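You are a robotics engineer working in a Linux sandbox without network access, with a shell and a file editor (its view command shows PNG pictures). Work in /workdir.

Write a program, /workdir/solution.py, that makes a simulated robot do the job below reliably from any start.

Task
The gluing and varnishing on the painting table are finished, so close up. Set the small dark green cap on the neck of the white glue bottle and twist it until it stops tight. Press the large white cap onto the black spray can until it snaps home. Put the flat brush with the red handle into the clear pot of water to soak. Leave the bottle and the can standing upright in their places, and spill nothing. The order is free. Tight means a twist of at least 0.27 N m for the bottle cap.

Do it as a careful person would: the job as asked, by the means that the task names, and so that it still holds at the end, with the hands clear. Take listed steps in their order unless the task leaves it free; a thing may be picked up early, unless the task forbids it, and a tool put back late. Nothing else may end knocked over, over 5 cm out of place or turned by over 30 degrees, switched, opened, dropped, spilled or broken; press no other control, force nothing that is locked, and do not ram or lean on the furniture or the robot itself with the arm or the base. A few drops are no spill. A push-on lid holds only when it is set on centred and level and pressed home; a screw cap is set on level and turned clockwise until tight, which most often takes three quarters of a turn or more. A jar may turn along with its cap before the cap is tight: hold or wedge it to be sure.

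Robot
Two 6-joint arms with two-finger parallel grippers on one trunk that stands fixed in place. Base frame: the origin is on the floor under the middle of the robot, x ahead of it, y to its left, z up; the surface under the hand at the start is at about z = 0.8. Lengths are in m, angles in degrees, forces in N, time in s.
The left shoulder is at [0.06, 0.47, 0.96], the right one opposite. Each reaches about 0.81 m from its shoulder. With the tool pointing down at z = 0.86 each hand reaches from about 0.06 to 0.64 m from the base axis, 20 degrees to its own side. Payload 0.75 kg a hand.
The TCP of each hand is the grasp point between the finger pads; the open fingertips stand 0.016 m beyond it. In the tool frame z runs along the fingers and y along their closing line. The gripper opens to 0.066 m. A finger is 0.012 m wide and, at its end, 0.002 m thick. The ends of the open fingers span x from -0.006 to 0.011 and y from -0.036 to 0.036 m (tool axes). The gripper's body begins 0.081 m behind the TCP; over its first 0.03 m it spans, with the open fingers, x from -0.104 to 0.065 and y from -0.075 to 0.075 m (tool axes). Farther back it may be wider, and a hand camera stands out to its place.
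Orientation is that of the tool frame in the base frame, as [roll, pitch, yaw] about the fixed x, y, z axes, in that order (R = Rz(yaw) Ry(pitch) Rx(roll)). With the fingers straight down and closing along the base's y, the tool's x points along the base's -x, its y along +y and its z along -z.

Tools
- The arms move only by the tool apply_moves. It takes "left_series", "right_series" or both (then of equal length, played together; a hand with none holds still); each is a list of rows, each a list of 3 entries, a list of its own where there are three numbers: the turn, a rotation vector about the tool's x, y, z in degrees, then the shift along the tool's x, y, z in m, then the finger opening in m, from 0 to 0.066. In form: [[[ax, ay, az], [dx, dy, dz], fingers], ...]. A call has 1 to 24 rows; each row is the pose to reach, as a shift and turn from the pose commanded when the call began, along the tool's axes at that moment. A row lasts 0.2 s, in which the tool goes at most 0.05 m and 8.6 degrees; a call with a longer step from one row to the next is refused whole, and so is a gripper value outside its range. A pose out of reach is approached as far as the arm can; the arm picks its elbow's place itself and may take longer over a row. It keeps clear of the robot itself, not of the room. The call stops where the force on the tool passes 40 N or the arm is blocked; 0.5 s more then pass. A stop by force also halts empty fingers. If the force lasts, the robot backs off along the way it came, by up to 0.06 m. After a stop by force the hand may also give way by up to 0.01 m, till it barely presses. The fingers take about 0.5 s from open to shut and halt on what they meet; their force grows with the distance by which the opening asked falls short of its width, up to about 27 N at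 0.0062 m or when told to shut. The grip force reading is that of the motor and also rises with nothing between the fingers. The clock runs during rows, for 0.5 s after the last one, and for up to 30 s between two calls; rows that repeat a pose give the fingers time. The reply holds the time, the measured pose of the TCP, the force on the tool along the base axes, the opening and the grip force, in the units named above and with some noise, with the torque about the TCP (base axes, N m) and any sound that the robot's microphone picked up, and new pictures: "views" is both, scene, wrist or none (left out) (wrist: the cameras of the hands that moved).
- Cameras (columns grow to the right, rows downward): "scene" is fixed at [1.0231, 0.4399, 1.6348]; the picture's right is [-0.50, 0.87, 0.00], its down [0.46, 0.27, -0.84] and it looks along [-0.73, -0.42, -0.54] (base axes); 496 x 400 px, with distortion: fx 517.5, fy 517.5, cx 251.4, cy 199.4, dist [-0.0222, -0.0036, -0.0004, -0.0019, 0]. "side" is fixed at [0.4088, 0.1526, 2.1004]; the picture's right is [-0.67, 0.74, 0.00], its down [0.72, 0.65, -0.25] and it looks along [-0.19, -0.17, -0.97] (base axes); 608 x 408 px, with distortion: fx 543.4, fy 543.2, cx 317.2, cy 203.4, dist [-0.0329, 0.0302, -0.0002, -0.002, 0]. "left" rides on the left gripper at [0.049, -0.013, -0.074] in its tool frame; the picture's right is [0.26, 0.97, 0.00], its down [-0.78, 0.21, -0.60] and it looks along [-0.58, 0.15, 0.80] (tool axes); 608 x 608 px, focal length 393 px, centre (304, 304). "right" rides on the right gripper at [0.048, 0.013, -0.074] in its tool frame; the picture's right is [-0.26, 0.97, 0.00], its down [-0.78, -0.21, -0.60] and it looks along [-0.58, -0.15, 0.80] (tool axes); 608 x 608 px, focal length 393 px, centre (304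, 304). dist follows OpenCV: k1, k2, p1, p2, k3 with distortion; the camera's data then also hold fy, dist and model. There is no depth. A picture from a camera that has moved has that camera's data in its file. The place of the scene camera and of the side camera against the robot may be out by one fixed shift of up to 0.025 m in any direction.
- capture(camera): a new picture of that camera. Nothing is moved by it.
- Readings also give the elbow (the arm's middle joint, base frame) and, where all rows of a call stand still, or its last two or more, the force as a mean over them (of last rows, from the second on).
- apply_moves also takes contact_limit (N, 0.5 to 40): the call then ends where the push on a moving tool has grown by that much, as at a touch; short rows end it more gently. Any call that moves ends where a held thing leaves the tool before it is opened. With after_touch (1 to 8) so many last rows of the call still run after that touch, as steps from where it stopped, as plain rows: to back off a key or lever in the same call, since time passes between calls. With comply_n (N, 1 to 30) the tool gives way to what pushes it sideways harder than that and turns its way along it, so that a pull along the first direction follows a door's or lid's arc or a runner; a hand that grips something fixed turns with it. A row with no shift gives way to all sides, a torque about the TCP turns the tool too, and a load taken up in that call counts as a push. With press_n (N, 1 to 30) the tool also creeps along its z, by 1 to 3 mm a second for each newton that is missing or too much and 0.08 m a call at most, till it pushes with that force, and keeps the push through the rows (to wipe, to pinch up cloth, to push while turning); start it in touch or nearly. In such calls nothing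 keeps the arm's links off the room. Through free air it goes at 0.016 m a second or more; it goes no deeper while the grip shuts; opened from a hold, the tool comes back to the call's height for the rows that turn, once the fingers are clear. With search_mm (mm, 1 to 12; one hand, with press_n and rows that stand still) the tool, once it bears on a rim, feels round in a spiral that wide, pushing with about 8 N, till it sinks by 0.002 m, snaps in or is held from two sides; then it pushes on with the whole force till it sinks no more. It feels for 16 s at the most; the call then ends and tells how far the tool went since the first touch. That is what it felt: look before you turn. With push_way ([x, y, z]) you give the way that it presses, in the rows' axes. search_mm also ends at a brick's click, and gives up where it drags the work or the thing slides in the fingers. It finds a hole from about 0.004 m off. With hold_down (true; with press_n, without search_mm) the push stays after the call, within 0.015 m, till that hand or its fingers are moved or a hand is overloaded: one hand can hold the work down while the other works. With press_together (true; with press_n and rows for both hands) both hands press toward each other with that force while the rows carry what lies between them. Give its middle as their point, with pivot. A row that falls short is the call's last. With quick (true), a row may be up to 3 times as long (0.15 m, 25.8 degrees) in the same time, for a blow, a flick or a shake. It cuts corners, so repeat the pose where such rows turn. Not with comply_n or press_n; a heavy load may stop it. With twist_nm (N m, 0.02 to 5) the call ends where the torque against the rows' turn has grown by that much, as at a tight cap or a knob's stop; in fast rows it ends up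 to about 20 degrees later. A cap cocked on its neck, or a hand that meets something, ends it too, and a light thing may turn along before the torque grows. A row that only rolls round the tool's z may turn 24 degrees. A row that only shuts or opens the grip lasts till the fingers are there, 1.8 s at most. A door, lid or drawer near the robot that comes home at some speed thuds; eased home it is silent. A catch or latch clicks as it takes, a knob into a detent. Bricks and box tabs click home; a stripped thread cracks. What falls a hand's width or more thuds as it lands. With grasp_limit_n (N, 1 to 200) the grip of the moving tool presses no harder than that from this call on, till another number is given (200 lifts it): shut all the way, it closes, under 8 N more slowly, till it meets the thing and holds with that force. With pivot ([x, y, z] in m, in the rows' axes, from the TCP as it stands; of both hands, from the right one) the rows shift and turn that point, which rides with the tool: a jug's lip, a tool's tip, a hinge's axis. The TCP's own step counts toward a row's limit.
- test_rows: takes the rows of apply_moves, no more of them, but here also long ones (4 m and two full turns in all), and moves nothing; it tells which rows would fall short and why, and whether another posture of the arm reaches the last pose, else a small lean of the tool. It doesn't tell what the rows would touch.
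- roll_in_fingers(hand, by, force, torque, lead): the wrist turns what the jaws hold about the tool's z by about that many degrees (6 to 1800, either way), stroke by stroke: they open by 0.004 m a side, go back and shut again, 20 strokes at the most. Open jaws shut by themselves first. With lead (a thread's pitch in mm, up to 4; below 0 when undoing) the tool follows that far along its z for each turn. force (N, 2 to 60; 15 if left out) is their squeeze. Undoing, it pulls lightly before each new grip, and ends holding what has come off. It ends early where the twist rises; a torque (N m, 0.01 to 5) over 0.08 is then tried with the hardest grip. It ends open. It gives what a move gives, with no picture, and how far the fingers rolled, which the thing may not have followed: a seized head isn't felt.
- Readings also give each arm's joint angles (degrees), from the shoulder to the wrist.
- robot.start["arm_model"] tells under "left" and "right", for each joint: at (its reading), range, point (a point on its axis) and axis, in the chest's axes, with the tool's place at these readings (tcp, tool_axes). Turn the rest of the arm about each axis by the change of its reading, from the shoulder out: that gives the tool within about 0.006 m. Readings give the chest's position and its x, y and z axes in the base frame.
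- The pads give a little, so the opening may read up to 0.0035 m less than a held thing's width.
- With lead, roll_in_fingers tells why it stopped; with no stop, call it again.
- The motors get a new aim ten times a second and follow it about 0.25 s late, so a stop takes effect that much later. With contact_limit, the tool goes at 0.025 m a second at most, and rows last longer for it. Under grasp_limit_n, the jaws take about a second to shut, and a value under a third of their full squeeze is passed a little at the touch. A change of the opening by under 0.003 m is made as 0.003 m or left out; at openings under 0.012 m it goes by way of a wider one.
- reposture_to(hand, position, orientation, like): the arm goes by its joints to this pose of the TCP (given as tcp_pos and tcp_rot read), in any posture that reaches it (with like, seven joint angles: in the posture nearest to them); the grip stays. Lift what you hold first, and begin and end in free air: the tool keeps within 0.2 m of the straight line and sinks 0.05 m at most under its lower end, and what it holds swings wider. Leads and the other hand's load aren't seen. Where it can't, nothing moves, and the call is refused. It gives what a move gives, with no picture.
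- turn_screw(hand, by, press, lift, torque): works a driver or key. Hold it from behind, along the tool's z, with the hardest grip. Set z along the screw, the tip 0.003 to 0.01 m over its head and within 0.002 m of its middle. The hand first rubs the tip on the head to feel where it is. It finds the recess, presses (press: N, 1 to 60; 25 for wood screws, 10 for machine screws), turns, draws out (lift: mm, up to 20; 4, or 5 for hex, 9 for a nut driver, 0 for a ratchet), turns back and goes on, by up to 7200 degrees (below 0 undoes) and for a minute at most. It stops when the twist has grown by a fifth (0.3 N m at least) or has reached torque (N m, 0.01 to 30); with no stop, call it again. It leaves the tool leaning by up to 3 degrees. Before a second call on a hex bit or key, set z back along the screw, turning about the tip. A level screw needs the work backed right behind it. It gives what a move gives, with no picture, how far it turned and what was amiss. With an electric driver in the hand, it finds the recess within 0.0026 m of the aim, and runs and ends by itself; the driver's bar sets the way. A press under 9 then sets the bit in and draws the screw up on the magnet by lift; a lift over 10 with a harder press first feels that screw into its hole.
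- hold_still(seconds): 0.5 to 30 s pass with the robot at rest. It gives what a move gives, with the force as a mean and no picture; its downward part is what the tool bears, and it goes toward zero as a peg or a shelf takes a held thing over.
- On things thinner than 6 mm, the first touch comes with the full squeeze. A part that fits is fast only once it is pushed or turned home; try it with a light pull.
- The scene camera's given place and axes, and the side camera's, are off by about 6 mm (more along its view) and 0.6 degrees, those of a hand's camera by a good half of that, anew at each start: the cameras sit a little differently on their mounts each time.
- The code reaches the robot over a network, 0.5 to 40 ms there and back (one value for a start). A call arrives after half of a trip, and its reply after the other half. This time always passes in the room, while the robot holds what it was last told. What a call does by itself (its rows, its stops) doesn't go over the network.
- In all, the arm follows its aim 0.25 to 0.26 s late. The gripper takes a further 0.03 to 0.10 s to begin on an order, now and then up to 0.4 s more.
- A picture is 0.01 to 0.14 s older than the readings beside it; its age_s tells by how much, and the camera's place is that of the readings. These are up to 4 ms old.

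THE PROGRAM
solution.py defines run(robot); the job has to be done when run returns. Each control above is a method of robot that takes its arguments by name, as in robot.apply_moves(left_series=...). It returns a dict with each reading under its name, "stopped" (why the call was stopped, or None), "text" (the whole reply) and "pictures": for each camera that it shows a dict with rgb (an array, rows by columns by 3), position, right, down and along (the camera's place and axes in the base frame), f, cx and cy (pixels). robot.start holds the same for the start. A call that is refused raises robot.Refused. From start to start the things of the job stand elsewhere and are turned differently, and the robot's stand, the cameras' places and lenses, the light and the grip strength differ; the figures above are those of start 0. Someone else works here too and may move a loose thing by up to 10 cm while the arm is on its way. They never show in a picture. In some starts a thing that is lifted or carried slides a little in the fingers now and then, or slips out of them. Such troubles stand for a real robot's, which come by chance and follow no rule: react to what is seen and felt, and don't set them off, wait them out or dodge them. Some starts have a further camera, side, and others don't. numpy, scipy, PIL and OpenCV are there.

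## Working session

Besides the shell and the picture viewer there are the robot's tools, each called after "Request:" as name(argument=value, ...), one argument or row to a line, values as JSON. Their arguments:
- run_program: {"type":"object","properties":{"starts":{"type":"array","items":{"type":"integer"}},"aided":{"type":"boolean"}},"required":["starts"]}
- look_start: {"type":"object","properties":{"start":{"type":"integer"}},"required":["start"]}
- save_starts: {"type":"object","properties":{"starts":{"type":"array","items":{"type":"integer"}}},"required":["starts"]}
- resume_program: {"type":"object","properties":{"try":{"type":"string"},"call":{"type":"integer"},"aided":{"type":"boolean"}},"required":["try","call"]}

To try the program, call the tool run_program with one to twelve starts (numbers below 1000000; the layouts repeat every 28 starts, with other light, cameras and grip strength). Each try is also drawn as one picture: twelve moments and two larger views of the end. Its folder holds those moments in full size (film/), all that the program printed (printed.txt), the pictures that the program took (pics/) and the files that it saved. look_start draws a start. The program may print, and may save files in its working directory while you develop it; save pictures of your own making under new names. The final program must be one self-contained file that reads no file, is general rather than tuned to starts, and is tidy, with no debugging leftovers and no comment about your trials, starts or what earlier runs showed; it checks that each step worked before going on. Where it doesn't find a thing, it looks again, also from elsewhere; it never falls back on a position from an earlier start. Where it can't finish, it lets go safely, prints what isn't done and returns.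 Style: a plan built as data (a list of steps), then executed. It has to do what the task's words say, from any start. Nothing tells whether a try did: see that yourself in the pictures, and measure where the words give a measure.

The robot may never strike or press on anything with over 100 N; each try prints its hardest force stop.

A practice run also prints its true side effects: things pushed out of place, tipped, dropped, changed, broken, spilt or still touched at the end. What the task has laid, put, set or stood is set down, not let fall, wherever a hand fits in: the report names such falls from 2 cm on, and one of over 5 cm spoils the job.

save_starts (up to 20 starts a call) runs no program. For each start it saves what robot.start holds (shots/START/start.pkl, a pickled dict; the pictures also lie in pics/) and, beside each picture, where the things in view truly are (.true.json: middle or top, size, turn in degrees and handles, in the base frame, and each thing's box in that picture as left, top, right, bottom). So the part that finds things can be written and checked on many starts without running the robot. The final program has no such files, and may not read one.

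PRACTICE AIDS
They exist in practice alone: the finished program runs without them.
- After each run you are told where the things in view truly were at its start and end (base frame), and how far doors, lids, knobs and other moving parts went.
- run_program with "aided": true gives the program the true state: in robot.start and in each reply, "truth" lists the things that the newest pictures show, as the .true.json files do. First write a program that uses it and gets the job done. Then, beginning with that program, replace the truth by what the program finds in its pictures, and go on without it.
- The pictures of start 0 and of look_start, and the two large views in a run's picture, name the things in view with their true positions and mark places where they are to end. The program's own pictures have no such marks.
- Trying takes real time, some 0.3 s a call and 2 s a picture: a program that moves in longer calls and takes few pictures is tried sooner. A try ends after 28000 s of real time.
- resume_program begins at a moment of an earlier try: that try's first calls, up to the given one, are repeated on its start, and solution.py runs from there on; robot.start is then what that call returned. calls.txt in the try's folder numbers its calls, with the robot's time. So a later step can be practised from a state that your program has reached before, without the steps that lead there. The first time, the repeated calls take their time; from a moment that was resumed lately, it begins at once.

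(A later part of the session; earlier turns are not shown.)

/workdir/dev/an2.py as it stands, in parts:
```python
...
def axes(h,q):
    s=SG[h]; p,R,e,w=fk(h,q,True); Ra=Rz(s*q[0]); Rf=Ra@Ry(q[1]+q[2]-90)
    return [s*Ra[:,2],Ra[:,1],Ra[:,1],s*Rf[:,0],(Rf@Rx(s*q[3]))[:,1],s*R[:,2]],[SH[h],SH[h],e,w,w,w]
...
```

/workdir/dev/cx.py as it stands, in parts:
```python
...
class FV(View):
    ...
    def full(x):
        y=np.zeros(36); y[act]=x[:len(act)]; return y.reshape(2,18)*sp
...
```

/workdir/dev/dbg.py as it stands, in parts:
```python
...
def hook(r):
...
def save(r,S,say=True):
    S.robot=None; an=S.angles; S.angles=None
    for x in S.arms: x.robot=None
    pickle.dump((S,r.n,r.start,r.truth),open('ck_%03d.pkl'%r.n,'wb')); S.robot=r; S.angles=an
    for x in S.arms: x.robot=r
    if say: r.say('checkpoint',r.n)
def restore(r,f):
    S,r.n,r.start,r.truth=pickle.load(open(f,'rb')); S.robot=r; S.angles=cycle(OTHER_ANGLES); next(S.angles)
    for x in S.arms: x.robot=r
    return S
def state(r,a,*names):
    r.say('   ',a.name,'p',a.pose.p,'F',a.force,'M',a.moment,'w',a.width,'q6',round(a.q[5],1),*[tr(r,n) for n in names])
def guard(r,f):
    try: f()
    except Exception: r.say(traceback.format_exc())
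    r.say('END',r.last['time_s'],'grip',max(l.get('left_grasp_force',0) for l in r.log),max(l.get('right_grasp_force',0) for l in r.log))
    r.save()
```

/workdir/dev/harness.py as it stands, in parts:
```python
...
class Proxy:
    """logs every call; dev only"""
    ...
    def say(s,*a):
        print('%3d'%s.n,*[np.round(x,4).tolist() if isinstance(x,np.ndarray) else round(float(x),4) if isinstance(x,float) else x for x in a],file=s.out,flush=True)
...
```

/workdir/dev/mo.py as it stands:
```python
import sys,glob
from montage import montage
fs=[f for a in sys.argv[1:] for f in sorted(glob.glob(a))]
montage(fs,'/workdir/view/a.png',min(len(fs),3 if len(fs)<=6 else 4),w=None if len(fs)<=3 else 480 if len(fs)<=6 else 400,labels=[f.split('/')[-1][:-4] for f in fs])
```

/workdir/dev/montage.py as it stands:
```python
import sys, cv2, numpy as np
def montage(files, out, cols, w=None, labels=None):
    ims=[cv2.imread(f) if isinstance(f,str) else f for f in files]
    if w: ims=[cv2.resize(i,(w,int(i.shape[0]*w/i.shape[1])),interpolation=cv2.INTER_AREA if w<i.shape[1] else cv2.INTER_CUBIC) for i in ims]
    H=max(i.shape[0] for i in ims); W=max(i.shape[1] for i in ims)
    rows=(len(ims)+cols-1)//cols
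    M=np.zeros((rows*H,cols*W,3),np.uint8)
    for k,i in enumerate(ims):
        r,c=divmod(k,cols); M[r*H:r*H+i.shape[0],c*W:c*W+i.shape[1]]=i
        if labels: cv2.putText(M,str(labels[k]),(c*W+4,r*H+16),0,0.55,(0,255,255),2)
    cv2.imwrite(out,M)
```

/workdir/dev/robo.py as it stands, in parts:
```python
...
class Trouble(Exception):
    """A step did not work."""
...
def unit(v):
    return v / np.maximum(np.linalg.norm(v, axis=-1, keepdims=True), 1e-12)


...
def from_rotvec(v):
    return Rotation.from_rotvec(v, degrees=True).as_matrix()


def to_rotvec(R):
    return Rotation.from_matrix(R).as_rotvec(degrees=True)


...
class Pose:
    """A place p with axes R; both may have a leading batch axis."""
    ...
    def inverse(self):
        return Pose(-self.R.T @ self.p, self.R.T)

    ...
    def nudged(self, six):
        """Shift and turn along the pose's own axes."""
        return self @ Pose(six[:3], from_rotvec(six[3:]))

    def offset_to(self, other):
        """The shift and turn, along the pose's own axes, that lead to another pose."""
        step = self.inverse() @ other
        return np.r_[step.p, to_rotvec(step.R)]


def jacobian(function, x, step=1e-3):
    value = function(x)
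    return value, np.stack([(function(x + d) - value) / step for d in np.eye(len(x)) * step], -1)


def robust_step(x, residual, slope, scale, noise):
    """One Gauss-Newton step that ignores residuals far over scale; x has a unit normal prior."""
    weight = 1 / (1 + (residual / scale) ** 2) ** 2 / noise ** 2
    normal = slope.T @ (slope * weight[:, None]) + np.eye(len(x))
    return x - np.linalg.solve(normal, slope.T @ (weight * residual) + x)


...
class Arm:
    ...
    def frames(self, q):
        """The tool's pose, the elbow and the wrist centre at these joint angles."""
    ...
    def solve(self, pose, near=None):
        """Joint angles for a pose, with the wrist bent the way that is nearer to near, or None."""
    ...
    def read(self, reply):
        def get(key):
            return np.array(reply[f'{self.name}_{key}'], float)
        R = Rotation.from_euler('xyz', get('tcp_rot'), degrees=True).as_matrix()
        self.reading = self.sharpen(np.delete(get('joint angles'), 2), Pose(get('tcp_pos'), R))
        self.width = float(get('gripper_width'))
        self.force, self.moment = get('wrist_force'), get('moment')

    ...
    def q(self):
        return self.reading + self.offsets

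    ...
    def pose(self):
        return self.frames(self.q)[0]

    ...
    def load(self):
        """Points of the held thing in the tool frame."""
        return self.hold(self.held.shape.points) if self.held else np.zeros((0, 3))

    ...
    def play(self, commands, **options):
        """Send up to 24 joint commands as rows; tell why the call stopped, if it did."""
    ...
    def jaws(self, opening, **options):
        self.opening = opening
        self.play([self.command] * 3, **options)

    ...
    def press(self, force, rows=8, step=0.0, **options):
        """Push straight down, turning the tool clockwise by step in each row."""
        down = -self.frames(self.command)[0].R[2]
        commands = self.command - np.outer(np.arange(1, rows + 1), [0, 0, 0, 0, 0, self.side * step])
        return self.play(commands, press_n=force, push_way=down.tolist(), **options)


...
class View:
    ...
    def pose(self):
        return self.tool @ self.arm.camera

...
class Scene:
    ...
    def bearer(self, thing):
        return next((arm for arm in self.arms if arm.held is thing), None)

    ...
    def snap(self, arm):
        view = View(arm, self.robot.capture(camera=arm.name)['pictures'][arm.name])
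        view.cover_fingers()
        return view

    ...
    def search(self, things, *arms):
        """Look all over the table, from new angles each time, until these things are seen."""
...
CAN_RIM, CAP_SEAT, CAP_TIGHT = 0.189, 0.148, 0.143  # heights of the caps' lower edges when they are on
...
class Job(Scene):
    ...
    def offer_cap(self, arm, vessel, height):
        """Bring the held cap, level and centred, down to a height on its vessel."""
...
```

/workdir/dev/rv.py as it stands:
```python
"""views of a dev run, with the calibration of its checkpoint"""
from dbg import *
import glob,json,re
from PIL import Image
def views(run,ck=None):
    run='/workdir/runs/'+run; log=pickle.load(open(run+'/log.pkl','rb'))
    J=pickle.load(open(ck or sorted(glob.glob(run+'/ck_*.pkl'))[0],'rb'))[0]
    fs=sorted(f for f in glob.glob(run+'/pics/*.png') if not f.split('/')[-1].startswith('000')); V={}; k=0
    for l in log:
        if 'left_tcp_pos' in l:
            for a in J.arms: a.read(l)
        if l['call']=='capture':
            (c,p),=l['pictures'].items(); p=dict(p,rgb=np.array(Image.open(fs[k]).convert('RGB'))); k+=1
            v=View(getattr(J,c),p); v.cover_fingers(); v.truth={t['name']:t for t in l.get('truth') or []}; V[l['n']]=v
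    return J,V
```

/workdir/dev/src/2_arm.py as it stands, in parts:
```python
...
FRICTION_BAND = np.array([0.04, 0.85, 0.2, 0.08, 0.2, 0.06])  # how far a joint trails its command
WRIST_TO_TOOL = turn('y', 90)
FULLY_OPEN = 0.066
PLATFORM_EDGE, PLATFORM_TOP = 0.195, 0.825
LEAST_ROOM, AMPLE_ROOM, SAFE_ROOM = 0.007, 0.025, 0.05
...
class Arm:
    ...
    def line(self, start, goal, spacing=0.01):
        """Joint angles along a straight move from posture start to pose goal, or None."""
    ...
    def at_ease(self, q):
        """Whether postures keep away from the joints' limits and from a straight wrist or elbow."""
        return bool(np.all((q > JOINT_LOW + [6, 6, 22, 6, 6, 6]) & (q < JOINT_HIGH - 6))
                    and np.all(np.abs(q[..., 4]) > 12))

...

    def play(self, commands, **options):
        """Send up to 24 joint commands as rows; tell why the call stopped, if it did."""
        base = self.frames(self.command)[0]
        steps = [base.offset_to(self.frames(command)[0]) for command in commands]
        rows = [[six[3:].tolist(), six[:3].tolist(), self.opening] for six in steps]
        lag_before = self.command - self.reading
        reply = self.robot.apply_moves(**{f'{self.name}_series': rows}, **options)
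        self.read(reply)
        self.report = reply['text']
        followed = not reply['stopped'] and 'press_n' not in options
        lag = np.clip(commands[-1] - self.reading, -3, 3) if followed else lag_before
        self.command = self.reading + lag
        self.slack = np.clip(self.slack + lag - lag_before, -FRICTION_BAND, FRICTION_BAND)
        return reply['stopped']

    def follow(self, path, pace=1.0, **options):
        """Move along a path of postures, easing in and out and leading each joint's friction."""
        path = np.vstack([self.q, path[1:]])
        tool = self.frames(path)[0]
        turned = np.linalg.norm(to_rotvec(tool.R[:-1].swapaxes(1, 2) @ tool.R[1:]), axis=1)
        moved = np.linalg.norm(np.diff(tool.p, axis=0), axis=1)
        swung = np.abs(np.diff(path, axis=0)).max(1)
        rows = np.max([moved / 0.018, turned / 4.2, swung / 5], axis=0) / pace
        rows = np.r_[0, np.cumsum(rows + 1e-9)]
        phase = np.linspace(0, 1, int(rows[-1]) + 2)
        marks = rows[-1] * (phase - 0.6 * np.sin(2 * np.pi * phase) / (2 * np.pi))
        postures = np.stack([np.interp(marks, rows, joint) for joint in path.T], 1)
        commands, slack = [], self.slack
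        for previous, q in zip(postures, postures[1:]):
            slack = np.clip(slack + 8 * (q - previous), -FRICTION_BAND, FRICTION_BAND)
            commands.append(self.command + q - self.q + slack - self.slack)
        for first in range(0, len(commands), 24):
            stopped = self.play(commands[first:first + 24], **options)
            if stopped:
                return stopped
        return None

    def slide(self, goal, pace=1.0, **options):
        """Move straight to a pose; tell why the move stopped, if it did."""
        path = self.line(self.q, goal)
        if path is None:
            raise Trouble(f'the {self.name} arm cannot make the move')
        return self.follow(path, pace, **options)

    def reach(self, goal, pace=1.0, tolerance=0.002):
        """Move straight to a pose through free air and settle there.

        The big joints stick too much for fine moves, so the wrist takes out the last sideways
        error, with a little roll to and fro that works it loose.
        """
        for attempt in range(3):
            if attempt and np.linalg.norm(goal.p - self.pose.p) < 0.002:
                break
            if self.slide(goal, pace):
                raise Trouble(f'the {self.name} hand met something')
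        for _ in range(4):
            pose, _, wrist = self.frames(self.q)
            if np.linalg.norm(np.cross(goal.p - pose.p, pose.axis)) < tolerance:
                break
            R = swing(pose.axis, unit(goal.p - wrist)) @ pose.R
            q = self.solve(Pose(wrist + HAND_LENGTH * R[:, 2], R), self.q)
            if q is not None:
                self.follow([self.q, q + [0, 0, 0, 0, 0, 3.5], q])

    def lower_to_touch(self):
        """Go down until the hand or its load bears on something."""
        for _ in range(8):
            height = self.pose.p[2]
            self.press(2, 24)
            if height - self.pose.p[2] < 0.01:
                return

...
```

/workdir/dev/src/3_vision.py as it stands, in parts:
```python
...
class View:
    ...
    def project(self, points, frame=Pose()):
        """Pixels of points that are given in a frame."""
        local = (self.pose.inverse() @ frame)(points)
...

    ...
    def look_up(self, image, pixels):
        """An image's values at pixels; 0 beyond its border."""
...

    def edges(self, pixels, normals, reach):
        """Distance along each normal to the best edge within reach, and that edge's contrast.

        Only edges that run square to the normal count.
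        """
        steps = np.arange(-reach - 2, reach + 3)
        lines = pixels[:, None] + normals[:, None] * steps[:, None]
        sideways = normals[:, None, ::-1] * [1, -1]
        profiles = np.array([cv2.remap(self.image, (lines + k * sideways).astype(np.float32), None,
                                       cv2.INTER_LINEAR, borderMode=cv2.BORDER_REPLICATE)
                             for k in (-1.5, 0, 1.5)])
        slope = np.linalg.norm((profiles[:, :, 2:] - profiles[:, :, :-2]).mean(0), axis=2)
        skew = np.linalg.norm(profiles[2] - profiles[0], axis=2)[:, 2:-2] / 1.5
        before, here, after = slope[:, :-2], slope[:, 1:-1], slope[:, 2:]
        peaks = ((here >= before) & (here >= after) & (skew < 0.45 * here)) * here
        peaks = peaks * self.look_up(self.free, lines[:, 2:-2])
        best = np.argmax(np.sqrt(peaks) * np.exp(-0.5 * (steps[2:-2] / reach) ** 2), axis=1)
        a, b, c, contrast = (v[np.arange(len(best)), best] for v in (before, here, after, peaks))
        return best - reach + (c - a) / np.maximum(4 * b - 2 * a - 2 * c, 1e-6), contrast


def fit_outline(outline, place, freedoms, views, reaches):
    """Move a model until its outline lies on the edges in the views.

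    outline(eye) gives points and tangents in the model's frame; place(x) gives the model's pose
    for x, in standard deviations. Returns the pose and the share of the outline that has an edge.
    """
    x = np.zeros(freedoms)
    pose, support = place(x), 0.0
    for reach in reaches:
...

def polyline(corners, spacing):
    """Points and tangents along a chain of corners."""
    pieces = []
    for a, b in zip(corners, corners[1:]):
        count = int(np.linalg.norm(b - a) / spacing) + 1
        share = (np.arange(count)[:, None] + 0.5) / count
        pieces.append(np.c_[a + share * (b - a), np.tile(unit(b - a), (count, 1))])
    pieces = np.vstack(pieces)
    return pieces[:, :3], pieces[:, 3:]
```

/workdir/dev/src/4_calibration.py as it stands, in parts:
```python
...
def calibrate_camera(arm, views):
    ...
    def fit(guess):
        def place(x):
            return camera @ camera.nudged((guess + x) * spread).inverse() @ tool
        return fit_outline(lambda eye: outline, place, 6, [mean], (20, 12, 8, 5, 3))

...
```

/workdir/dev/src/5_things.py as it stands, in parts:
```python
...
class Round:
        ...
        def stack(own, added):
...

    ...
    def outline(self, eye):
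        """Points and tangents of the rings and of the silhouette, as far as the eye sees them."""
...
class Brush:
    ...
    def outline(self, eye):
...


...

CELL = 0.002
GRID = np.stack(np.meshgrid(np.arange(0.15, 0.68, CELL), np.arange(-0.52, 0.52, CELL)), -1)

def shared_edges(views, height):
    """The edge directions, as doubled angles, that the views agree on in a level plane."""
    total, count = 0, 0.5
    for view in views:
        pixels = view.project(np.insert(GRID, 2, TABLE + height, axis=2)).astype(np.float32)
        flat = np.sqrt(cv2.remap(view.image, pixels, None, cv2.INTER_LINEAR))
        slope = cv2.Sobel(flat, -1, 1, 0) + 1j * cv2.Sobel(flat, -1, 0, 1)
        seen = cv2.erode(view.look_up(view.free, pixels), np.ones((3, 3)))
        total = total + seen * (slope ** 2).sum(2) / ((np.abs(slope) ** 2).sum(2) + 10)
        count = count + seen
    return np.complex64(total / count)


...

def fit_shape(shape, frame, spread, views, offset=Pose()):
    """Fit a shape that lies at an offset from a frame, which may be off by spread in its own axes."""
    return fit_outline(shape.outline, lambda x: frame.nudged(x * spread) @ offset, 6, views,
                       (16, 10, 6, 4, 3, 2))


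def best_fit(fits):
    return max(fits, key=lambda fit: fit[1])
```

```bash
cd /workdir/dev && cat > t2.py <<'E'
from dbg import *
import glob
np.set_printoptions(precision=2,suppress=True,linewidth=200)
for run in ('026_start5','026_start19','026_start24','026_start10'):
    log=pickle.load(open('/workdir/runs/'+run+'/log.pkl','rb')); J=pickle.load(open('/workdir/runs/'+run+'/ck_000.pkl','rb'))[0]
    for a in J.arms:
        X=[];Y=[];prev=None
        for l in log:
            if a.name+'_tcp_pos' not in l: continue
            a.read(l); q=a.reading.copy(); P=a.frames(q)[0]
            def f(x):
                Q=a.frames(x)[0]; return np.r_[Q.p,np.radians(to_rotvec(Q.R@P.R.T))]
            Jm=jacobian(f,q)[1]*180/np.pi; tau=Jm.T@np.r_[a.force,a.moment]
            rows=l['kw'].get(a.name+'_series')
            if rows and prev is not None and not l['stopped'] and 'press_n' not in l['kw'] and abs(q[4])>15 and np.abs(q-prev[0]).max()<12:
                c=a.solve(a.frames(prev[0])[0].nudged(np.r_[rows[-1][1],rows[-1][0]]),q)
                if c is not None: X.append(c-q); Y.append(tau-prev[1])
            prev=q,tau
        X=np.radians(X);Y=np.array(Y)
        if len(X)>10: print(run,a.name,len(X),'kp',-(X*Y).sum(0)/(X*X).sum(0),'corr',np.array([np.corrcoef(X[:,k],Y[:,k])[0,1] for k in range(6)]),'tau sd',Y.std(0))
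E
python t2.py
```

```text
026_start5 left 95 kp [152.19  70.44 247.21  25.56 -57.48   1.24] corr [-0.64 -0.44 -0.51 -0.34  0.15 -0.11] tau sd [0.6  2.75 3.99 0.25 2.38 0.05]
026_start5 right 49 kp [137.99 146.69 290.71  22.    44.57  13.32] corr [-0.33 -0.76 -0.78 -0.41 -0.15 -0.85] tau sd [1.13 2.63 3.47 0.42 1.64 0.28]
026_start19 left 201 kp [121.3   65.54 173.07  13.23  -5.96  10.68] corr [-0.38 -0.31 -0.39 -0.24  0.01 -0.74] tau sd [0.74 3.67 5.06 0.23 3.56 0.1 ]
026_start19 right 123 kp [ 11.4  110.9  304.42   6.77  45.99  -0.3 ] corr [-0.04 -0.63 -0.61 -0.19 -0.13  0.04] tau sd [0.65 2.71 3.39 0.23 2.02 0.06]
026_start24 left 117 kp [ 61.93 115.44 229.23   7.28  11.84  -4.21] corr [-0.22 -0.69 -0.56 -0.15 -0.04  0.23] tau sd [0.47 2.51 3.34 0.2  1.64 0.09]
026_start24 right 90 kp [ 83.23 139.28 290.75   4.03  15.43   2.25] corr [-0.26 -0.87 -0.64 -0.13 -0.07 -0.26] tau sd [0.75 2.15 2.2  0.27 1.16 0.08]
026_start10 left 12 kp [ 173.06  188.21 -253.88  -61.05  466.91    1.62] corr [-0.25 -0.31  0.36  0.19 -0.56 -0.12] tau sd [0.93 1.35 2.74 0.38 1.67 0.05]
026_start10 right 79 kp [ 27.9  145.6  349.34   0.45  53.32   2.12] corr [-0.09 -0.73 -0.64 -0.02 -0.13 -0.3 ] tau sd [0.86 2.49 3.39 0.32 1.7  0.06]
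```

```bash
cd /workdir/dev && cp -r src src_old2 && cp robo.py robo_026.py && cat > ../solution.py <<'E'
import sys; sys.path.insert(0,'/workdir/dev')
import dbg,robo
from dbg import *
def run(robot):
    r=Proxy(robot); J=restore(r,'/workdir/runs/026_start24/ck_111.pkl'); hook(r)
    def show(a):
        J.snap(a); state(r,a,'can','can cap'); r.say('      q',np.round(a.q,1),'rot',np.round(start.offset_to(a.pose)[3:],1),'dp',np.round((a.pose.p-start.p)*1e3,1))
    def go():
        global start
        a=J.bearer(J.can_cap)
        J.presence=lambda *a:1
        J.offer_cap(a,J.can,CAN_RIM+.008); start=a.pose; show(a); save(r,J)
        for f in (2,4,6,8,10,12,14,16,18,20):
            goal=Pose([*start.p[:2],a.pose.p[2]],start.R)
            c=a.solve(goal,a.q)-a.q
            down=-a.frames(a.command)[0].R[2]
            a.play([a.command+c*k for k in (.33,.66,1,1,1,1,1,1)],press_n=f,push_way=down.tolist())
            r.say('force',f); show(a)
            if 'snap' in a.report: break
        a.press(1,5); show(a)
        a.jaws(.066); show(a)
    guard(r,go)
E
```

```text
(no output)
```

Request:
resume_program(
  try="026_start24",
  call=111,
  aided=true,
)

```text
start 24: the program ran to its end; ended at 241 s after 12 calls; force stops 0; side effects: spray matt/cap is still touched; picture: runs/027_start24/film.png
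truly, at the start (base frame, m): glue bottle middle [0.47, 0.273, 0.878], turned -98.0 degrees; spray can middle [0.449, -0.132, 0.905], turned 12.0 degrees; small brush middle [0.276, 0.167, 0.805], turned 95.0 degrees; brush pot middle [0.374, 0.012, 0.86], turned -61.0 degrees; spray nozzle middle [0.449, -0.132, 1.022], slid to -0.0 (shut 0.0, open 0.003); spray can cap middle [0.36, -0.16, 0.827], turned -90.0 degrees; bottle cap middle [0.34, 0.28, 0.809], turned -90.0 degrees
truly, at the end (base frame, m): glue bottle middle [0.47, 0.273, 0.878], turned -98.0 degrees; spray can middle [0.449, -0.132, 0.905], turned 12.0 degrees; small brush middle [0.276, 0.167, 0.805], turned 95.0 degrees; brush pot middle [0.374, 0.012, 0.86], turned -61.0 degrees; spray can cap middle [0.448, -0.131, 1.024], turned -90.0 degrees; spray nozzle middle [0.449, -0.132, 1.022], slid to -0.0 (shut 0.0, open 0.003); bottle cap middle [0.34, 0.28, 0.809], turned -90.0 degrees; cotton rag middle [0.819, -0.2, 0.825], its own corners [[0.77, -0.179, 0.815], [0.769, -0.189, 0.815], [0.865, -0.239, 0.82], [0.87, -0.165, 0.825]], 31% lying open
truly, parts that move: spray nozzle slides from 0 (shut) to 3 (open) mm: -0 at the start, -0 to -0 on the way, -0 at the end
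```

```bash
cd /workdir/runs; d=$(ls -d 0* | tail -1); echo $d; cut -c1-220 $d/dev.txt
```

```text
027_start24
113 hold can cap sup 0.61 p [32.7, 0.3, 30.9] change [-0.1, 0.1, -0.3] [-0.1, -0.6, 0.1] w 0.0642 truth ([0.298, -0.107, 1.099], -90.0, 2)
113 locate can 1 True sup 0.8 p [0.4512, -0.1289, 0.8016] moved [-0.3, 0.5, 2.1] err [2.2, 3.1]
115 reach right [0.4482, -0.1311, 1.0902] calls 2 err [-1.2, -1.5, 0.5] [0.2, 0.0, 0.2] q [41.0, 1.0, 98.0, -2.0, 30.0, 1.0]
116 hold can cap sup 0.59 p [33.1, 0.3, 31.0] change [0.4, 0.0, 0.2] [-0.0, 0.7, 0.0] w 0.0642 truth ([0.45, -0.132, 1.072], -91.0, 2)
122 reach right [0.4479, -0.1314, 1.0438] calls 6 err [0.7, 0.8, 1.0] [0.2, -0.2, -0.5] q [42.0, 2.0, 106.0, -3.0, 20.0, 2.0]
123     right p [0.4476, -0.1305, 1.0427] F [-1.1, 0.9, 4.6] M [-0.17, 0.08, 0.0] w 0.0642 q6 2.3 ([0.449, -0.132, 0.905], 12.0, 0) ([0.448, -0.131, 1.024], -90.0, 3)
123       q [41.6, 2.3, 105.7, -3.3, 19.7, 2.3] rot [0.0, 0.0, 0.0] dp [0.0, 0.0, 0.0]
123 Traceback (most recent call last):
  File "/workdir/dev/dbg.py", line 79, in guard
    try: f()
         ~^^
  File "solution.py", line 12, in go
    J.offer_cap(a,J.can,CAN_RIM+.008); start=a.pose; show(a); save(r,J)
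                                                              ~~~~^^^^^
  File "/workdir/dev/dbg.py", line 69, in save
    pickle.dump((S,r.n,r.start,r.truth),open('ck_%03d.pkl'%r.n,'wb')); S.robot=r; S.angles=an
    ~~~~~~~~~~~^^^^^^^^^^^^^^^^^^^^^^^^^^^^^^^^^^^^^^^^^^^^^^^^^^^^^^
AttributeError: Can't get local object 'run.<locals>.go.<locals>.<lambda>'

123 END 240.8 grip 0.2 33.2
```

```bash
cd /workdir && sed -i 's/; show(a); save(r,J)/; show(a)/' solution.py
```

```text
(no output)
```

Request:
resume_program(
  try="026_start24",
  call=111,
  aided=true,
)

```text
start 24: the program ran to its end; ended at 250 s after 22 calls; force stops 0; side effects: none; picture: runs/028_start24/film.png
truly, at the start (base frame, m): glue bottle middle [0.47, 0.273, 0.878], turned -98.0 degrees; spray can middle [0.449, -0.132, 0.905], turned 12.0 degrees; small brush middle [0.276, 0.167, 0.805], turned 95.0 degrees; brush pot middle [0.374, 0.012, 0.86], turned -61.0 degrees; spray nozzle middle [0.449, -0.132, 1.022], slid to -0.0 (shut 0.0, open 0.003); spray can cap middle [0.36, -0.16, 0.827], turned -90.0 degrees; bottle cap middle [0.34, 0.28, 0.809], turned -90.0 degrees
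truly, at the end (base frame, m): glue bottle middle [0.47, 0.273, 0.878], turned -98.0 degrees; spray can middle [0.449, -0.132, 0.905], turned 12.0 degrees; small brush middle [0.276, 0.167, 0.805], turned 95.0 degrees; brush pot middle [0.374, 0.012, 0.86], turned -61.0 degrees; spray nozzle middle [0.449, -0.132, 1.022], slid to -0.0 (shut 0.0, open 0.003); spray can cap middle [0.449, -0.132, 1.016], turned -91.0 degrees; bottle cap middle [0.34, 0.28, 0.809], turned -90.0 degrees; cotton rag middle [0.819, -0.2, 0.825], its own corners [[0.77, -0.179, 0.815], [0.769, -0.189, 0.815], [0.865, -0.239, 0.82], [0.87, -0.165, 0.825]], 31% lying open
truly, parts that move: spray nozzle slides from 0 (shut) to 3 (open) mm: -0 at the start, -0 to -0 on the way, -0 at the end
```

```bash
cd /workdir/runs; d=$(ls -d 0* | tail -1); echo $d; cut -c1-220 $d/dev.txt | sed -n '5,$p'
```

```text
028_start24
118 reach right [0.448, -0.1309, 1.0433] calls 2 err [0.1, 0.2, 0.8] [0.0, -0.3, -0.0] q [42.0, 2.0, 106.0, -3.0, 20.0, 2.0]
119     right p [0.4483, -0.1304, 1.0427] F [-1.3, -1.2, 4.6] M [-0.01, -0.02, 0.05] w 0.0642 q6 2.1 ([0.449, -0.132, 0.905], 12.0, 0) ([0.449, -0.131, 1.024], -91.0, 3)
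119       q [41.5, 2.4, 105.5, -2.6, 19.9, 2.1] rot [0.0, 0.0, 0.0] dp [0.0, 0.0, 0.0]
120 force 2
121     right p [0.4481, -0.1292, 1.0363] F [2.2, 1.5, 9.3] M [-0.29, 0.45, 0.02] w 0.0642 q6 1.6 ([0.449, -0.132, 0.905], 12.0, 0) ([0.448, -0.13, 1.017], -90.0, 3)
121       q [41.5, 2.9, 106.3, -2.1, 18.5, 1.6] rot [-0.2, -0.1, -0.1] dp [-0.2, 1.3, -6.4]
122 force 4
123     right p [0.4487, -0.1298, 1.0361] F [2.5, 2.0, 9.6] M [-0.22, 0.31, -0.04] w 0.0642 q6 3.2 ([0.449, -0.132, 0.905], 12.0, 0) ([0.449, -0.13, 1.017], -91.0, 3)
123       q [41.6, 2.8, 106.5, -3.3, 18.0, 3.2] rot [0.1, -0.4, 0.4] dp [0.4, 0.7, -6.7]
124 force 6
125     right p [0.4488, -0.1294, 1.0354] F [4.7, 4.0, 14.9] M [-0.35, 0.49, -0.04] w 0.0642 q6 2.5 ([0.449, -0.132, 0.905], 12.0, 0) ([0.449, -0.13, 1.016], -90.0, 3)
125       q [41.6, 2.9, 106.9, -3.2, 17.3, 2.5] rot [-0.0, -0.8, -0.2] dp [0.4, 1.0, -7.4]
126 force 8
127     right p [0.4489, -0.1297, 1.0351] F [4.7, 4.1, 17.2] M [-0.32, 0.45, 0.02] w 0.0642 q6 2.1 ([0.449, -0.132, 0.905], 12.0, 0) ([0.449, -0.13, 1.016], -91.0, 2)
127       q [41.5, 2.9, 106.9, -2.4, 17.2, 2.1] rot [-0.1, -0.8, 0.2] dp [0.6, 0.8, -7.7]
128    >> apply_moves ['heard: snap']
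128 force 10
129     right p [0.4487, -0.1299, 1.0341] F [5.3, 2.9, 18.0] M [-0.07, 0.63, -0.04] w 0.0642 q6 3.0 ([0.448, -0.132, 0.905], 12.0, 0) ([0.449, -0.131, 1.015], -91.0, 0)
129       q [41.5, 2.9, 107.1, -2.9, 17.1, 3.0] rot [-0.1, -0.7, 0.7] dp [0.4, 0.5, -8.7]
130 press (1, 5) {} z 1.0343 F [-1.2, -3.0, 5.4] Mz -0.1 q6 3
131     right p [0.4483, -0.1315, 1.0343] F [-1.2, -3.0, 5.4] M [0.71, -0.37, -0.1] w 0.0642 q6 2.8 ([0.449, -0.132, 0.905], 12.0, 0) ([0.448, -0.132, 1.016], -91.0, 0)
131       q [41.4, 2.8, 106.7, -2.7, 18.4, 2.8] rot [0.0, 0.1, 0.7] dp [-0.1, -1.1, -8.4]
132 jaws right 0.066 -> 0.066 at [0.4475, -0.1327, 1.0229]
133     right p [0.4475, -0.1327, 1.0229] F [0.8, -1.0, 3.4] M [0.39, -0.26, -0.02] w 0.066 q6 2.6 ([0.449, -0.132, 0.905], 12.0, 0) ([0.449, -0.132, 1.016], -91.0, 0)
133       q [41.4, 3.7, 106.8, -3.1, 19.3, 2.6] rot [0.2, 2.0, 0.1] dp [-0.8, -2.3, -19.8]
133 END 250.5 grip 0.2 33.3
```

```bash
cd /workdir/runs && python /workdir/dev/mo.py '026_start5/ov/061_pres_canc*' '026_start19/ov/225_pres_canc*' '026_start19/ov/117_pres*' "$(ls 026_start19/pics/*left.png | sed -n '/43[0-9]/p' | head -1)" '026_start19/ov/422_loc*' '026_start24/ov/267_loc*' ; ls 026_start19/pics | head -5; ls 026_start19/pics | wc -l; cd ../dev; cat > t3.py <<'E'
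from rv import *
from montage import montage
fs=[]
for run,n in (('026_start19',436),('026_start24',281),('026_start5',61),('026_start19',225),('026_start19',117),('026_start19',422)):
    J,V=views(run); f='/workdir/view/t_%s_%d.png'%(run[4:],n); Image.fromarray(V[n].rgb).save(f); fs.append(f)
fs[2]='/workdir/runs/026_start5/ov/061_pres_canc.jpg'
montage(fs,'/workdir/view/a.png',3,w=480,labels=[f.split('/')[-1][:-4] for f in fs])
E
python t3.py
```

```text
000_left.json
000_left.png
000_right.json
000_right.png
000_scene.json
392
```

View /workdir/view/a.png

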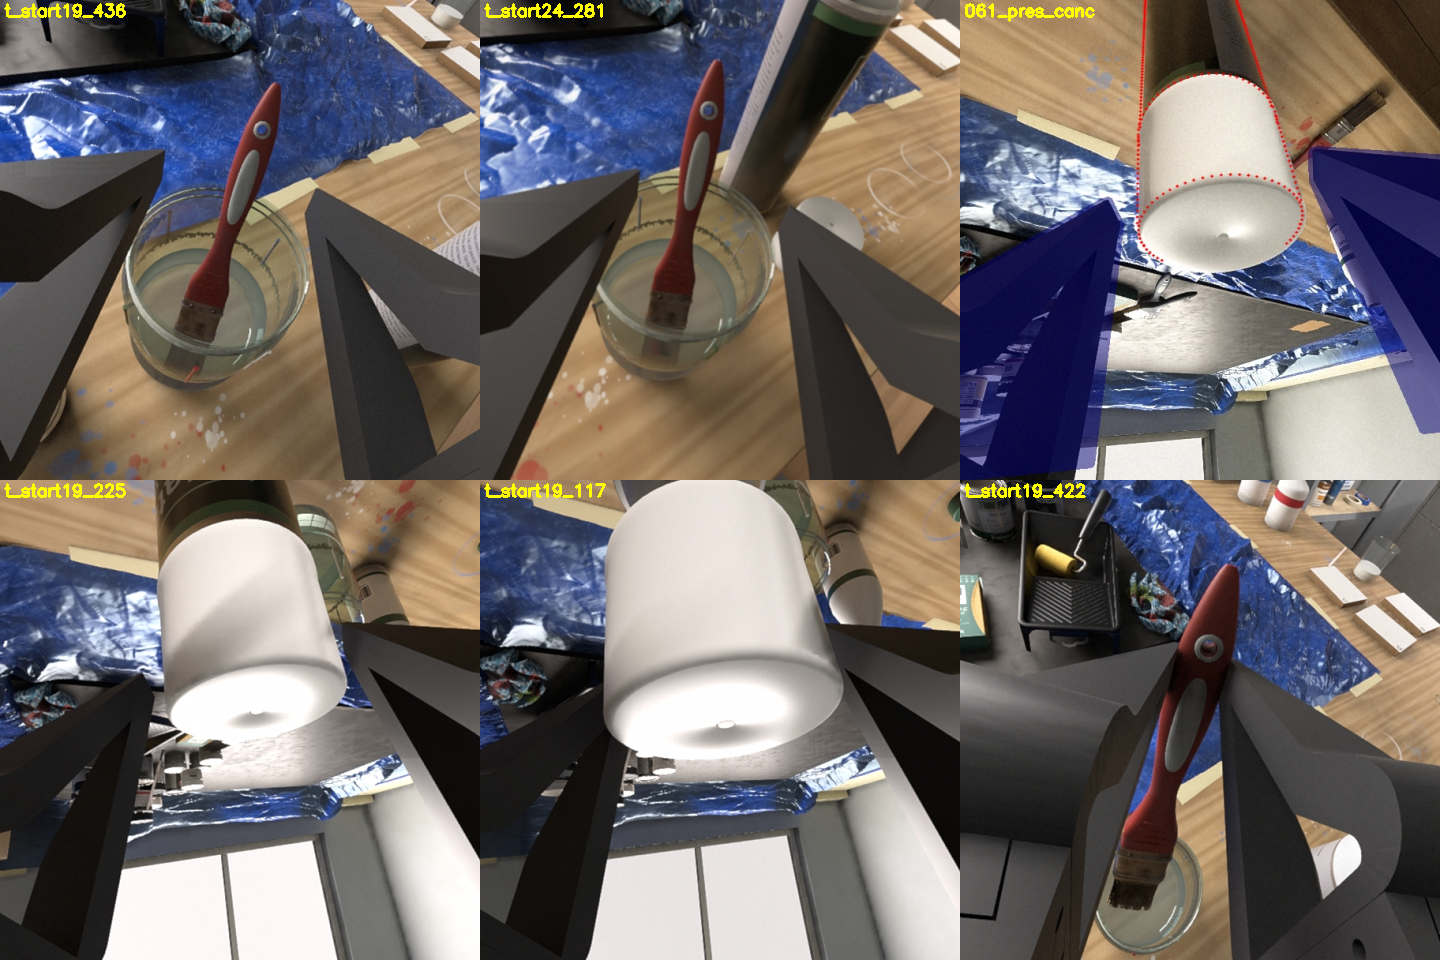

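```bash
cd /workdir/dev && python - <<'E'
import re
def sub(f,a,b,n=1):
    s=open('src/'+f).read(); assert s.count(a)>=1,(f,a); s=s.replace(a,b) if n==0 else s.replace(a,b,n); open('src/'+f,'w').write(s)
# ---- arm
sub('2_arm.py','FULLY_OPEN = 0.066\n','STRAIGHT_WRIST = 12  # within this bend of the wrist, rows cannot steer the arm\nFULLY_OPEN = 0.066\n')
sub('2_arm.py','and np.all(np.abs(q[..., 4]) > 12))','and np.all(np.abs(q[..., 4]) > STRAIGHT_WRIST + 3))')
sub('2_arm.py','''        commands, slack = [], self.slack
        for previous, q in zip(postures, postures[1:]):
            slack = np.clip(slack + 8 * (q - previous), -FRICTION_BAND, FRICTION_BAND)
            commands.append(self.command + q - self.q + slack - self.slack)
        for first in range(0, len(commands), 24):
            stopped = self.play(commands[first:first + 24], **options)
            if stopped:
                return stopped
        return None

    def slide(self, goal, pace=1.0, **options):
        """Move straight to a pose; tell why the move stopped, if it did."""
        path = self.line(self.q, goal)
        if path is None:
            raise Trouble(f'the {self.name} arm cannot make the move')
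        return self.follow(path, pace, **options)
''','''        aims, slack = [self.q + self.slack], self.slack
        for previous, q in zip(postures, postures[1:]):
            slack = np.clip(slack + 8 * (q - previous), -FRICTION_BAND, FRICTION_BAND)
            aims.append(q + slack)
        for first in range(0, len(aims) - 1, 24):
            part = np.array(aims[first:first + 25])
            self.play(self.command + part[1:] - part[0])
            if np.linalg.norm(self.frames(part[-1])[0].p - self.pose.p) > 0.03:
                raise Trouble(f'the {self.name} arm fell short')

    def sweep(self, path):
        """Follow a long path. Where the wrist passes through straight, the joints are driven as such."""
        straight = np.abs(path[:, 4]) < STRAIGHT_WRIST
        if not straight.any():
            return self.follow(path)
        first = straight.argmax()
        last = first + np.r_[~straight[first:-1], True].argmax()
        if first > 1:
            self.follow(path[:first])
        self.command = self.command + path[last] - self.q
        pose = self.frames(self.command)[0]
        self.check(self.robot.reposture_to(
            hand=self.name, position=pose.p.tolist(), like=np.insert(self.command, 2, 0).tolist(),
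            orientation=Rotation.from_matrix(pose.R).as_euler('xyz', degrees=True).tolist()))
        if last < len(path) - 1:
            self.sweep(path[last:])

    def slide(self, goal, pace=1.0):
        """Move straight to a pose."""
        path = self.line(self.q, goal)
        if path is None:
            raise Trouble(f'the {self.name} arm cannot make the move')
        self.follow(path, pace)
''')
sub('2_arm.py','def follow(self, path, pace=1.0, **options):','def follow(self, path, pace=1.0):')
sub('2_arm.py','''    def play(self, commands, **options):
        """Send up to 24 joint commands as rows; tell why the call stopped, if it did."""
''','''    def check(self, reply, searching=False):
        """Take in the reply to a move; a stop is trouble, unless it ends a search."""
        lag = self.command - self.reading
        self.read(reply)
        self.report = reply['text']
        if reply['stopped'] and not searching:
            raise Trouble(f'the {self.name} arm was {reply["stopped"]}')

    def play(self, commands, **options):
        """Send up to 24 joint commands as rows."""
''')
E
sed -n '/# Motion/,/^@dataclass/p' src/2_arm.py | head -40
```

```text
    # Motion

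    def check(self, reply, searching=False):
        """Take in the reply to a move; a stop is trouble, unless it ends a search."""
        lag = self.command - self.reading
        self.read(reply)
        self.report = reply['text']
        if reply['stopped'] and not searching:
            raise Trouble(f'the {self.name} arm was {reply["stopped"]}')

    def play(self, commands, **options):
        """Send up to 24 joint commands as rows."""
        base = self.frames(self.command)[0]
        steps = [base.offset_to(self.frames(command)[0]) for command in commands]
        rows = [[six[3:].tolist(), six[:3].tolist(), self.opening] for six in steps]
        lag_before = self.command - self.reading
        reply = self.robot.apply_moves(**{f'{self.name}_series': rows}, **options)
        self.read(reply)
        self.report = reply['text']
        followed = not reply['stopped'] and 'press_n' not in options
        lag = np.clip(commands[-1] - self.reading, -3, 3) if followed else lag_before
        self.command = self.reading + lag
        self.slack = np.clip(self.slack + lag - lag_before, -FRICTION_BAND, FRICTION_BAND)
        return reply['stopped']

    def follow(self, path, pace=1.0):
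        """Move along a path of postures, easing in and out and leading each joint's friction."""
        path = np.vstack([self.q, path[1:]])
        tool = self.frames(path)[0]
        turned = np.linalg.norm(to_rotvec(tool.R[:-1].swapaxes(1, 2) @ tool.R[1:]), axis=1)
        moved = np.linalg.norm(np.diff(tool.p, axis=0), axis=1)
        swung = np.abs(np.diff(path, axis=0)).max(1)
        rows = np.max([moved / 0.018, turned / 4.2, swung / 5], axis=0) / pace
        rows = np.r_[0, np.cumsum(rows + 1e-9)]
        phase = np.linspace(0, 1, int(rows[-1]) + 2)
        marks = rows[-1] * (phase - 0.6 * np.sin(2 * np.pi * phase) / (2 * np.pi))
        postures = np.stack([np.interp(marks, rows, joint) for joint in path.T], 1)
        aims, slack = [self.q + self.slack], self.slack
        for previous, q in zip(postures, postures[1:]):
            slack = np.clip(slack + 8 * (q - previous), -FRICTION_BAND, FRICTION_BAND)
```

```bash
cd /workdir/dev && cat > ed.py <<'E'
def sub(f,a,b,n=1):
    s=open('/workdir/dev/src/'+f).read(); assert s.count(a)>=1,(f,a); s=s.replace(a,b) if n==0 else s.replace(a,b,n); open('/workdir/dev/src/'+f,'w').write(s)
def between(f,a,b,new):
    """replace from the start of a up to the start of b"""
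    s=open('/workdir/dev/src/'+f).read(); i=s.index(a); j=s.index(b,i+1) if b else len(s); open('/workdir/dev/src/'+f,'w').write(s[:i]+new+s[j:])
E
python - <<'E'
from ed import *
between('2_arm.py','    def check(self, reply','    def follow(','''    def note(self, reply, command=None):
        """Take in the reply to a move, and the joint command that it ended on if that is known."""
        lag = lag_before = self.command - self.reading
        self.read(reply)
        self.report = reply['text']
        if command is not None and not reply['stopped']:
            lag = np.clip(command - self.reading, -3, 3)
        self.command = self.reading + lag
        self.slack = np.clip(self.slack + lag - lag_before, -FRICTION_BAND, FRICTION_BAND)

    def play(self, commands, **options):
        """Send up to 24 joint commands as rows."""
        base = self.frames(self.command)[0]
        steps = [base.offset_to(self.frames(command)[0]) for command in commands]
        rows = [[six[3:].tolist(), six[:3].tolist(), self.opening] for six in steps]
        reply = self.robot.apply_moves(**{f'{self.name}_series': rows}, **options)
        self.note(reply, None if 'press_n' in options else commands[-1])
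        if reply['stopped'] and 'search_mm' not in options:
            raise Trouble(reply['stopped'])

    def reposture(self, q):
        """Go to a posture by the joints."""
        command = self.command + q - self.q
        pose = self.frames(command)[0]
        reply = self.robot.reposture_to(
            hand=self.name, position=pose.p.tolist(), like=np.insert(command, 2, 0).tolist(),
            orientation=Rotation.from_matrix(pose.R).as_euler('xyz', degrees=True).tolist())
        self.note(reply, command)
        if reply['stopped'] or np.abs(self.q - q).max() > 15:
            raise Trouble(f'the {self.name} arm did not get to its new posture')

''')
between('2_arm.py','    def sweep(self','    def slide(','''    def sweep(self, path):
        """Follow a long path, which may lead through postures with a straight wrist."""
        straight = np.abs(path[:, 4]) < STRAIGHT_WRIST
        first = np.r_[straight, True].argmax()
        if first > 1:
            self.follow(path[:first])
        if first < len(path):
            last = first + np.r_[~straight[first:-1], True].argmax()
            self.reposture(path[last])
            if last < len(path) - 1:
                self.sweep(path[last:])

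''')
sub('2_arm.py','''            if self.slide(goal, pace):
                raise Trouble(f'the {self.name} hand met something')
''','''            self.slide(goal, pace)
''')
between('2_arm.py','    def lower_to_touch','@dataclass','''    def jaws(self, opening):
        self.opening = opening
        self.play([self.command] * 3)

    def clockwise(self, degrees):
        """The change of the joints that turns the tool clockwise about its fingers."""
        return np.array([0, 0, 0, 0, 0, -self.side * degrees])

    def roll(self, degrees):
        for _ in range(2):
            self.play(np.linspace(self.command, self.command + self.clockwise(degrees / 2), 9)[1:])

    def press(self, force, rows=8, change=0.0, **options):
        """Push straight down, while the joints' commands change by so much."""
        commands = np.linspace(self.command, self.command + change, rows + 1)[1:]
        self.play(commands, press_n=force, push_way=(-self.frames(self.command)[0].R[2]).tolist(),
                  **options)

    def press_until(self, done, forces):
        """Push down harder and harder, taking back what the soft joints give way to the side."""
        start = self.pose
        for force in forces:
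            q = self.solve(Pose([*start.p[:2], self.pose.p[2]], start.R), self.q)
            self.press(force, change=0.0 if q is None else q - self.q)
            if done():
                return True
        return False

    def lower_to_touch(self):
        """Go down until the hand or its load bears on something."""
        for _ in range(8):
            height = self.pose.p[2]
            self.press(2, 24)
            if height - self.pose.p[2] < 0.01:
                return


''')
# ---- vision
sub('3_vision.py','''    def edges(self, pixels, normals, reach):''','''    def grain(self):
        """The direction of the edges round each pixel, as doubled angles."""
        field = edge_directions(self.image, 4) * self.free
        return cv2.GaussianBlur(field.real, (0, 0), 3) + 1j * cv2.GaussianBlur(field.imag, (0, 0), 3)

    def trace(self, outline, pose):
        """The points of an outline that are in sight, with their pixels and normals."""
        points, tangents = outline((pose.inverse() @ self.pose).p)
        pixels = self.project(points, pose)
        normals = unit(self.project(points + 1e-4 * tangents, pose) - pixels)[:, ::-1] * [1, -1]
        seen = self.look_up(self.free, pixels) > 0
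        return points[seen], pixels[seen], normals[seen]

    def edges(self, pixels, normals, reach):''')
between('3_vision.py','def fit_outline(','def polyline(','''def edge_directions(image, faint):
    """Each pixel's edge normal as a doubled angle; edges that are much over faint count in full."""
    root = np.sqrt(image)
    slope = cv2.Sobel(root, -1, 1, 0) + 1j * cv2.Sobel(root, -1, 0, 1)
    return (slope ** 2).sum(2) / ((np.abs(slope) ** 2).sum(2) + faint)


def fit_outline(outline, place, x, views, reaches):
    """Move a model until its outline lies on the edges in the views.

    outline(eye) gives points and tangents in the model's frame; place(x) gives the model's pose
    for x, in standard deviations. Returns the pose and the share of the outline that has an edge.
    """
    pose, support = place(x), 0.0
    for reach in reaches:
        nearby = [place(x + d) for d in np.eye(len(x)) * 1e-3]
        gaps, slopes, hits = [], [], []
        for view in views:
            points, pixels, normals = view.trace(outline, pose)
            if len(points) < 8:
                continue
            gap, contrast = view.edges(pixels, normals, reach)
            slope = np.stack([((view.project(points, other) - pixels) * normals).sum(1) / 1e-3
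                              for other in nearby], 1)
            gaps.append(gap[contrast > 4])
            slopes.append(slope[contrast > 4])
            distance = np.linalg.norm(pose(points) - view.pose.p, axis=1)
            hits.extend((contrast > 4) & (np.abs(gap) < np.maximum(1.2, 4e-4 * view.focal / distance)))
        if not hits:
            return pose, 0.0
        gaps, slopes, start = np.concatenate(gaps), np.vstack(slopes), x
        for scale in (1.0, 0.6, 0.4):
            x = robust_step(x, slopes @ (x - start) - gaps, slopes, scale * reach, 1 + reach / 3)
        pose, support = place(x), np.sum(hits) / max(len(hits), 50)
    return pose, support


''')
sub('4_calibration.py','fit_outline(lambda eye: outline, place, 6, [mean], (20, 12, 8, 5, 3))','fit_outline(lambda eye: outline, place, np.zeros(6), [mean], (20, 12, 8, 5, 3))')
sub('5_things.py','''        flat = np.sqrt(cv2.remap(view.image, pixels, None, cv2.INTER_LINEAR))
        slope = cv2.Sobel(flat, -1, 1, 0) + 1j * cv2.Sobel(flat, -1, 0, 1)
        seen = cv2.erode(view.look_up(view.free, pixels), np.ones((3, 3)))
        total = total + seen * (slope ** 2).sum(2) / ((np.abs(slope) ** 2).sum(2) + 10)
''','''        seen = cv2.erode(view.look_up(view.free, pixels), np.ones((3, 3)))
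        total = total + seen * edge_directions(cv2.remap(view.image, pixels, None, cv2.INTER_LINEAR), 10)
''')
between('5_things.py','def fit_shape(','def best_fit','''def fit_shape(shape, frame, spread, views, offset=Pose(), start=np.zeros(6)):
    """Fit a shape that lies at an offset from a frame, which may be off by spread in its own axes."""
    return fit_outline(shape.outline, lambda x: frame.nudged(x * spread) @ offset, start, views,
                       (16, 10, 6, 4, 3, 2))


def track(shape, frame, spread, view, offset=Pose()):
    """Fit a shape to one view, starting from the likeliest of many poses round the expected one."""
    points, tangents = (v[::2] for v in shape.outline(((frame @ offset).inverse() @ view.pose).p))
    scattered = Pose(SCATTER[:, :3] * spread[:3], from_rotvec(SCATTER[:, 3:] * spread[3:]))
    pixels, ahead = (view.project(scattered(offset(v)), frame) for v in (points, points + 1e-4 * tangents))
    normals = unit(ahead - pixels) @ [1j, 1]
    scores = (view.look_up(view.grain(), pixels) * normals ** 2).real.mean(1)
    starts = [np.zeros(6), *SCATTER[np.argsort(-scores)[:5]]]
    return best_fit(fit_shape(shape, frame, spread, [view], offset, start) for start in starts)


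''')
sub('5_things.py','CELL = 0.002\n','SCATTER = np.random.default_rng(0).normal(0, 1.5, (2500, 6))  # in standard deviations\nCELL = 0.002\n')
E
python build.py; cat build.py
```

```text
import glob,sys
src=''.join(open(f).read() for f in sorted(glob.glob('/workdir/dev/src/*.py')))
open('/workdir/dev/robo.py','w').write(src)
if len(sys.argv)>1 and sys.argv[1]=='final': open('/workdir/solution.py','w').write(src)
```

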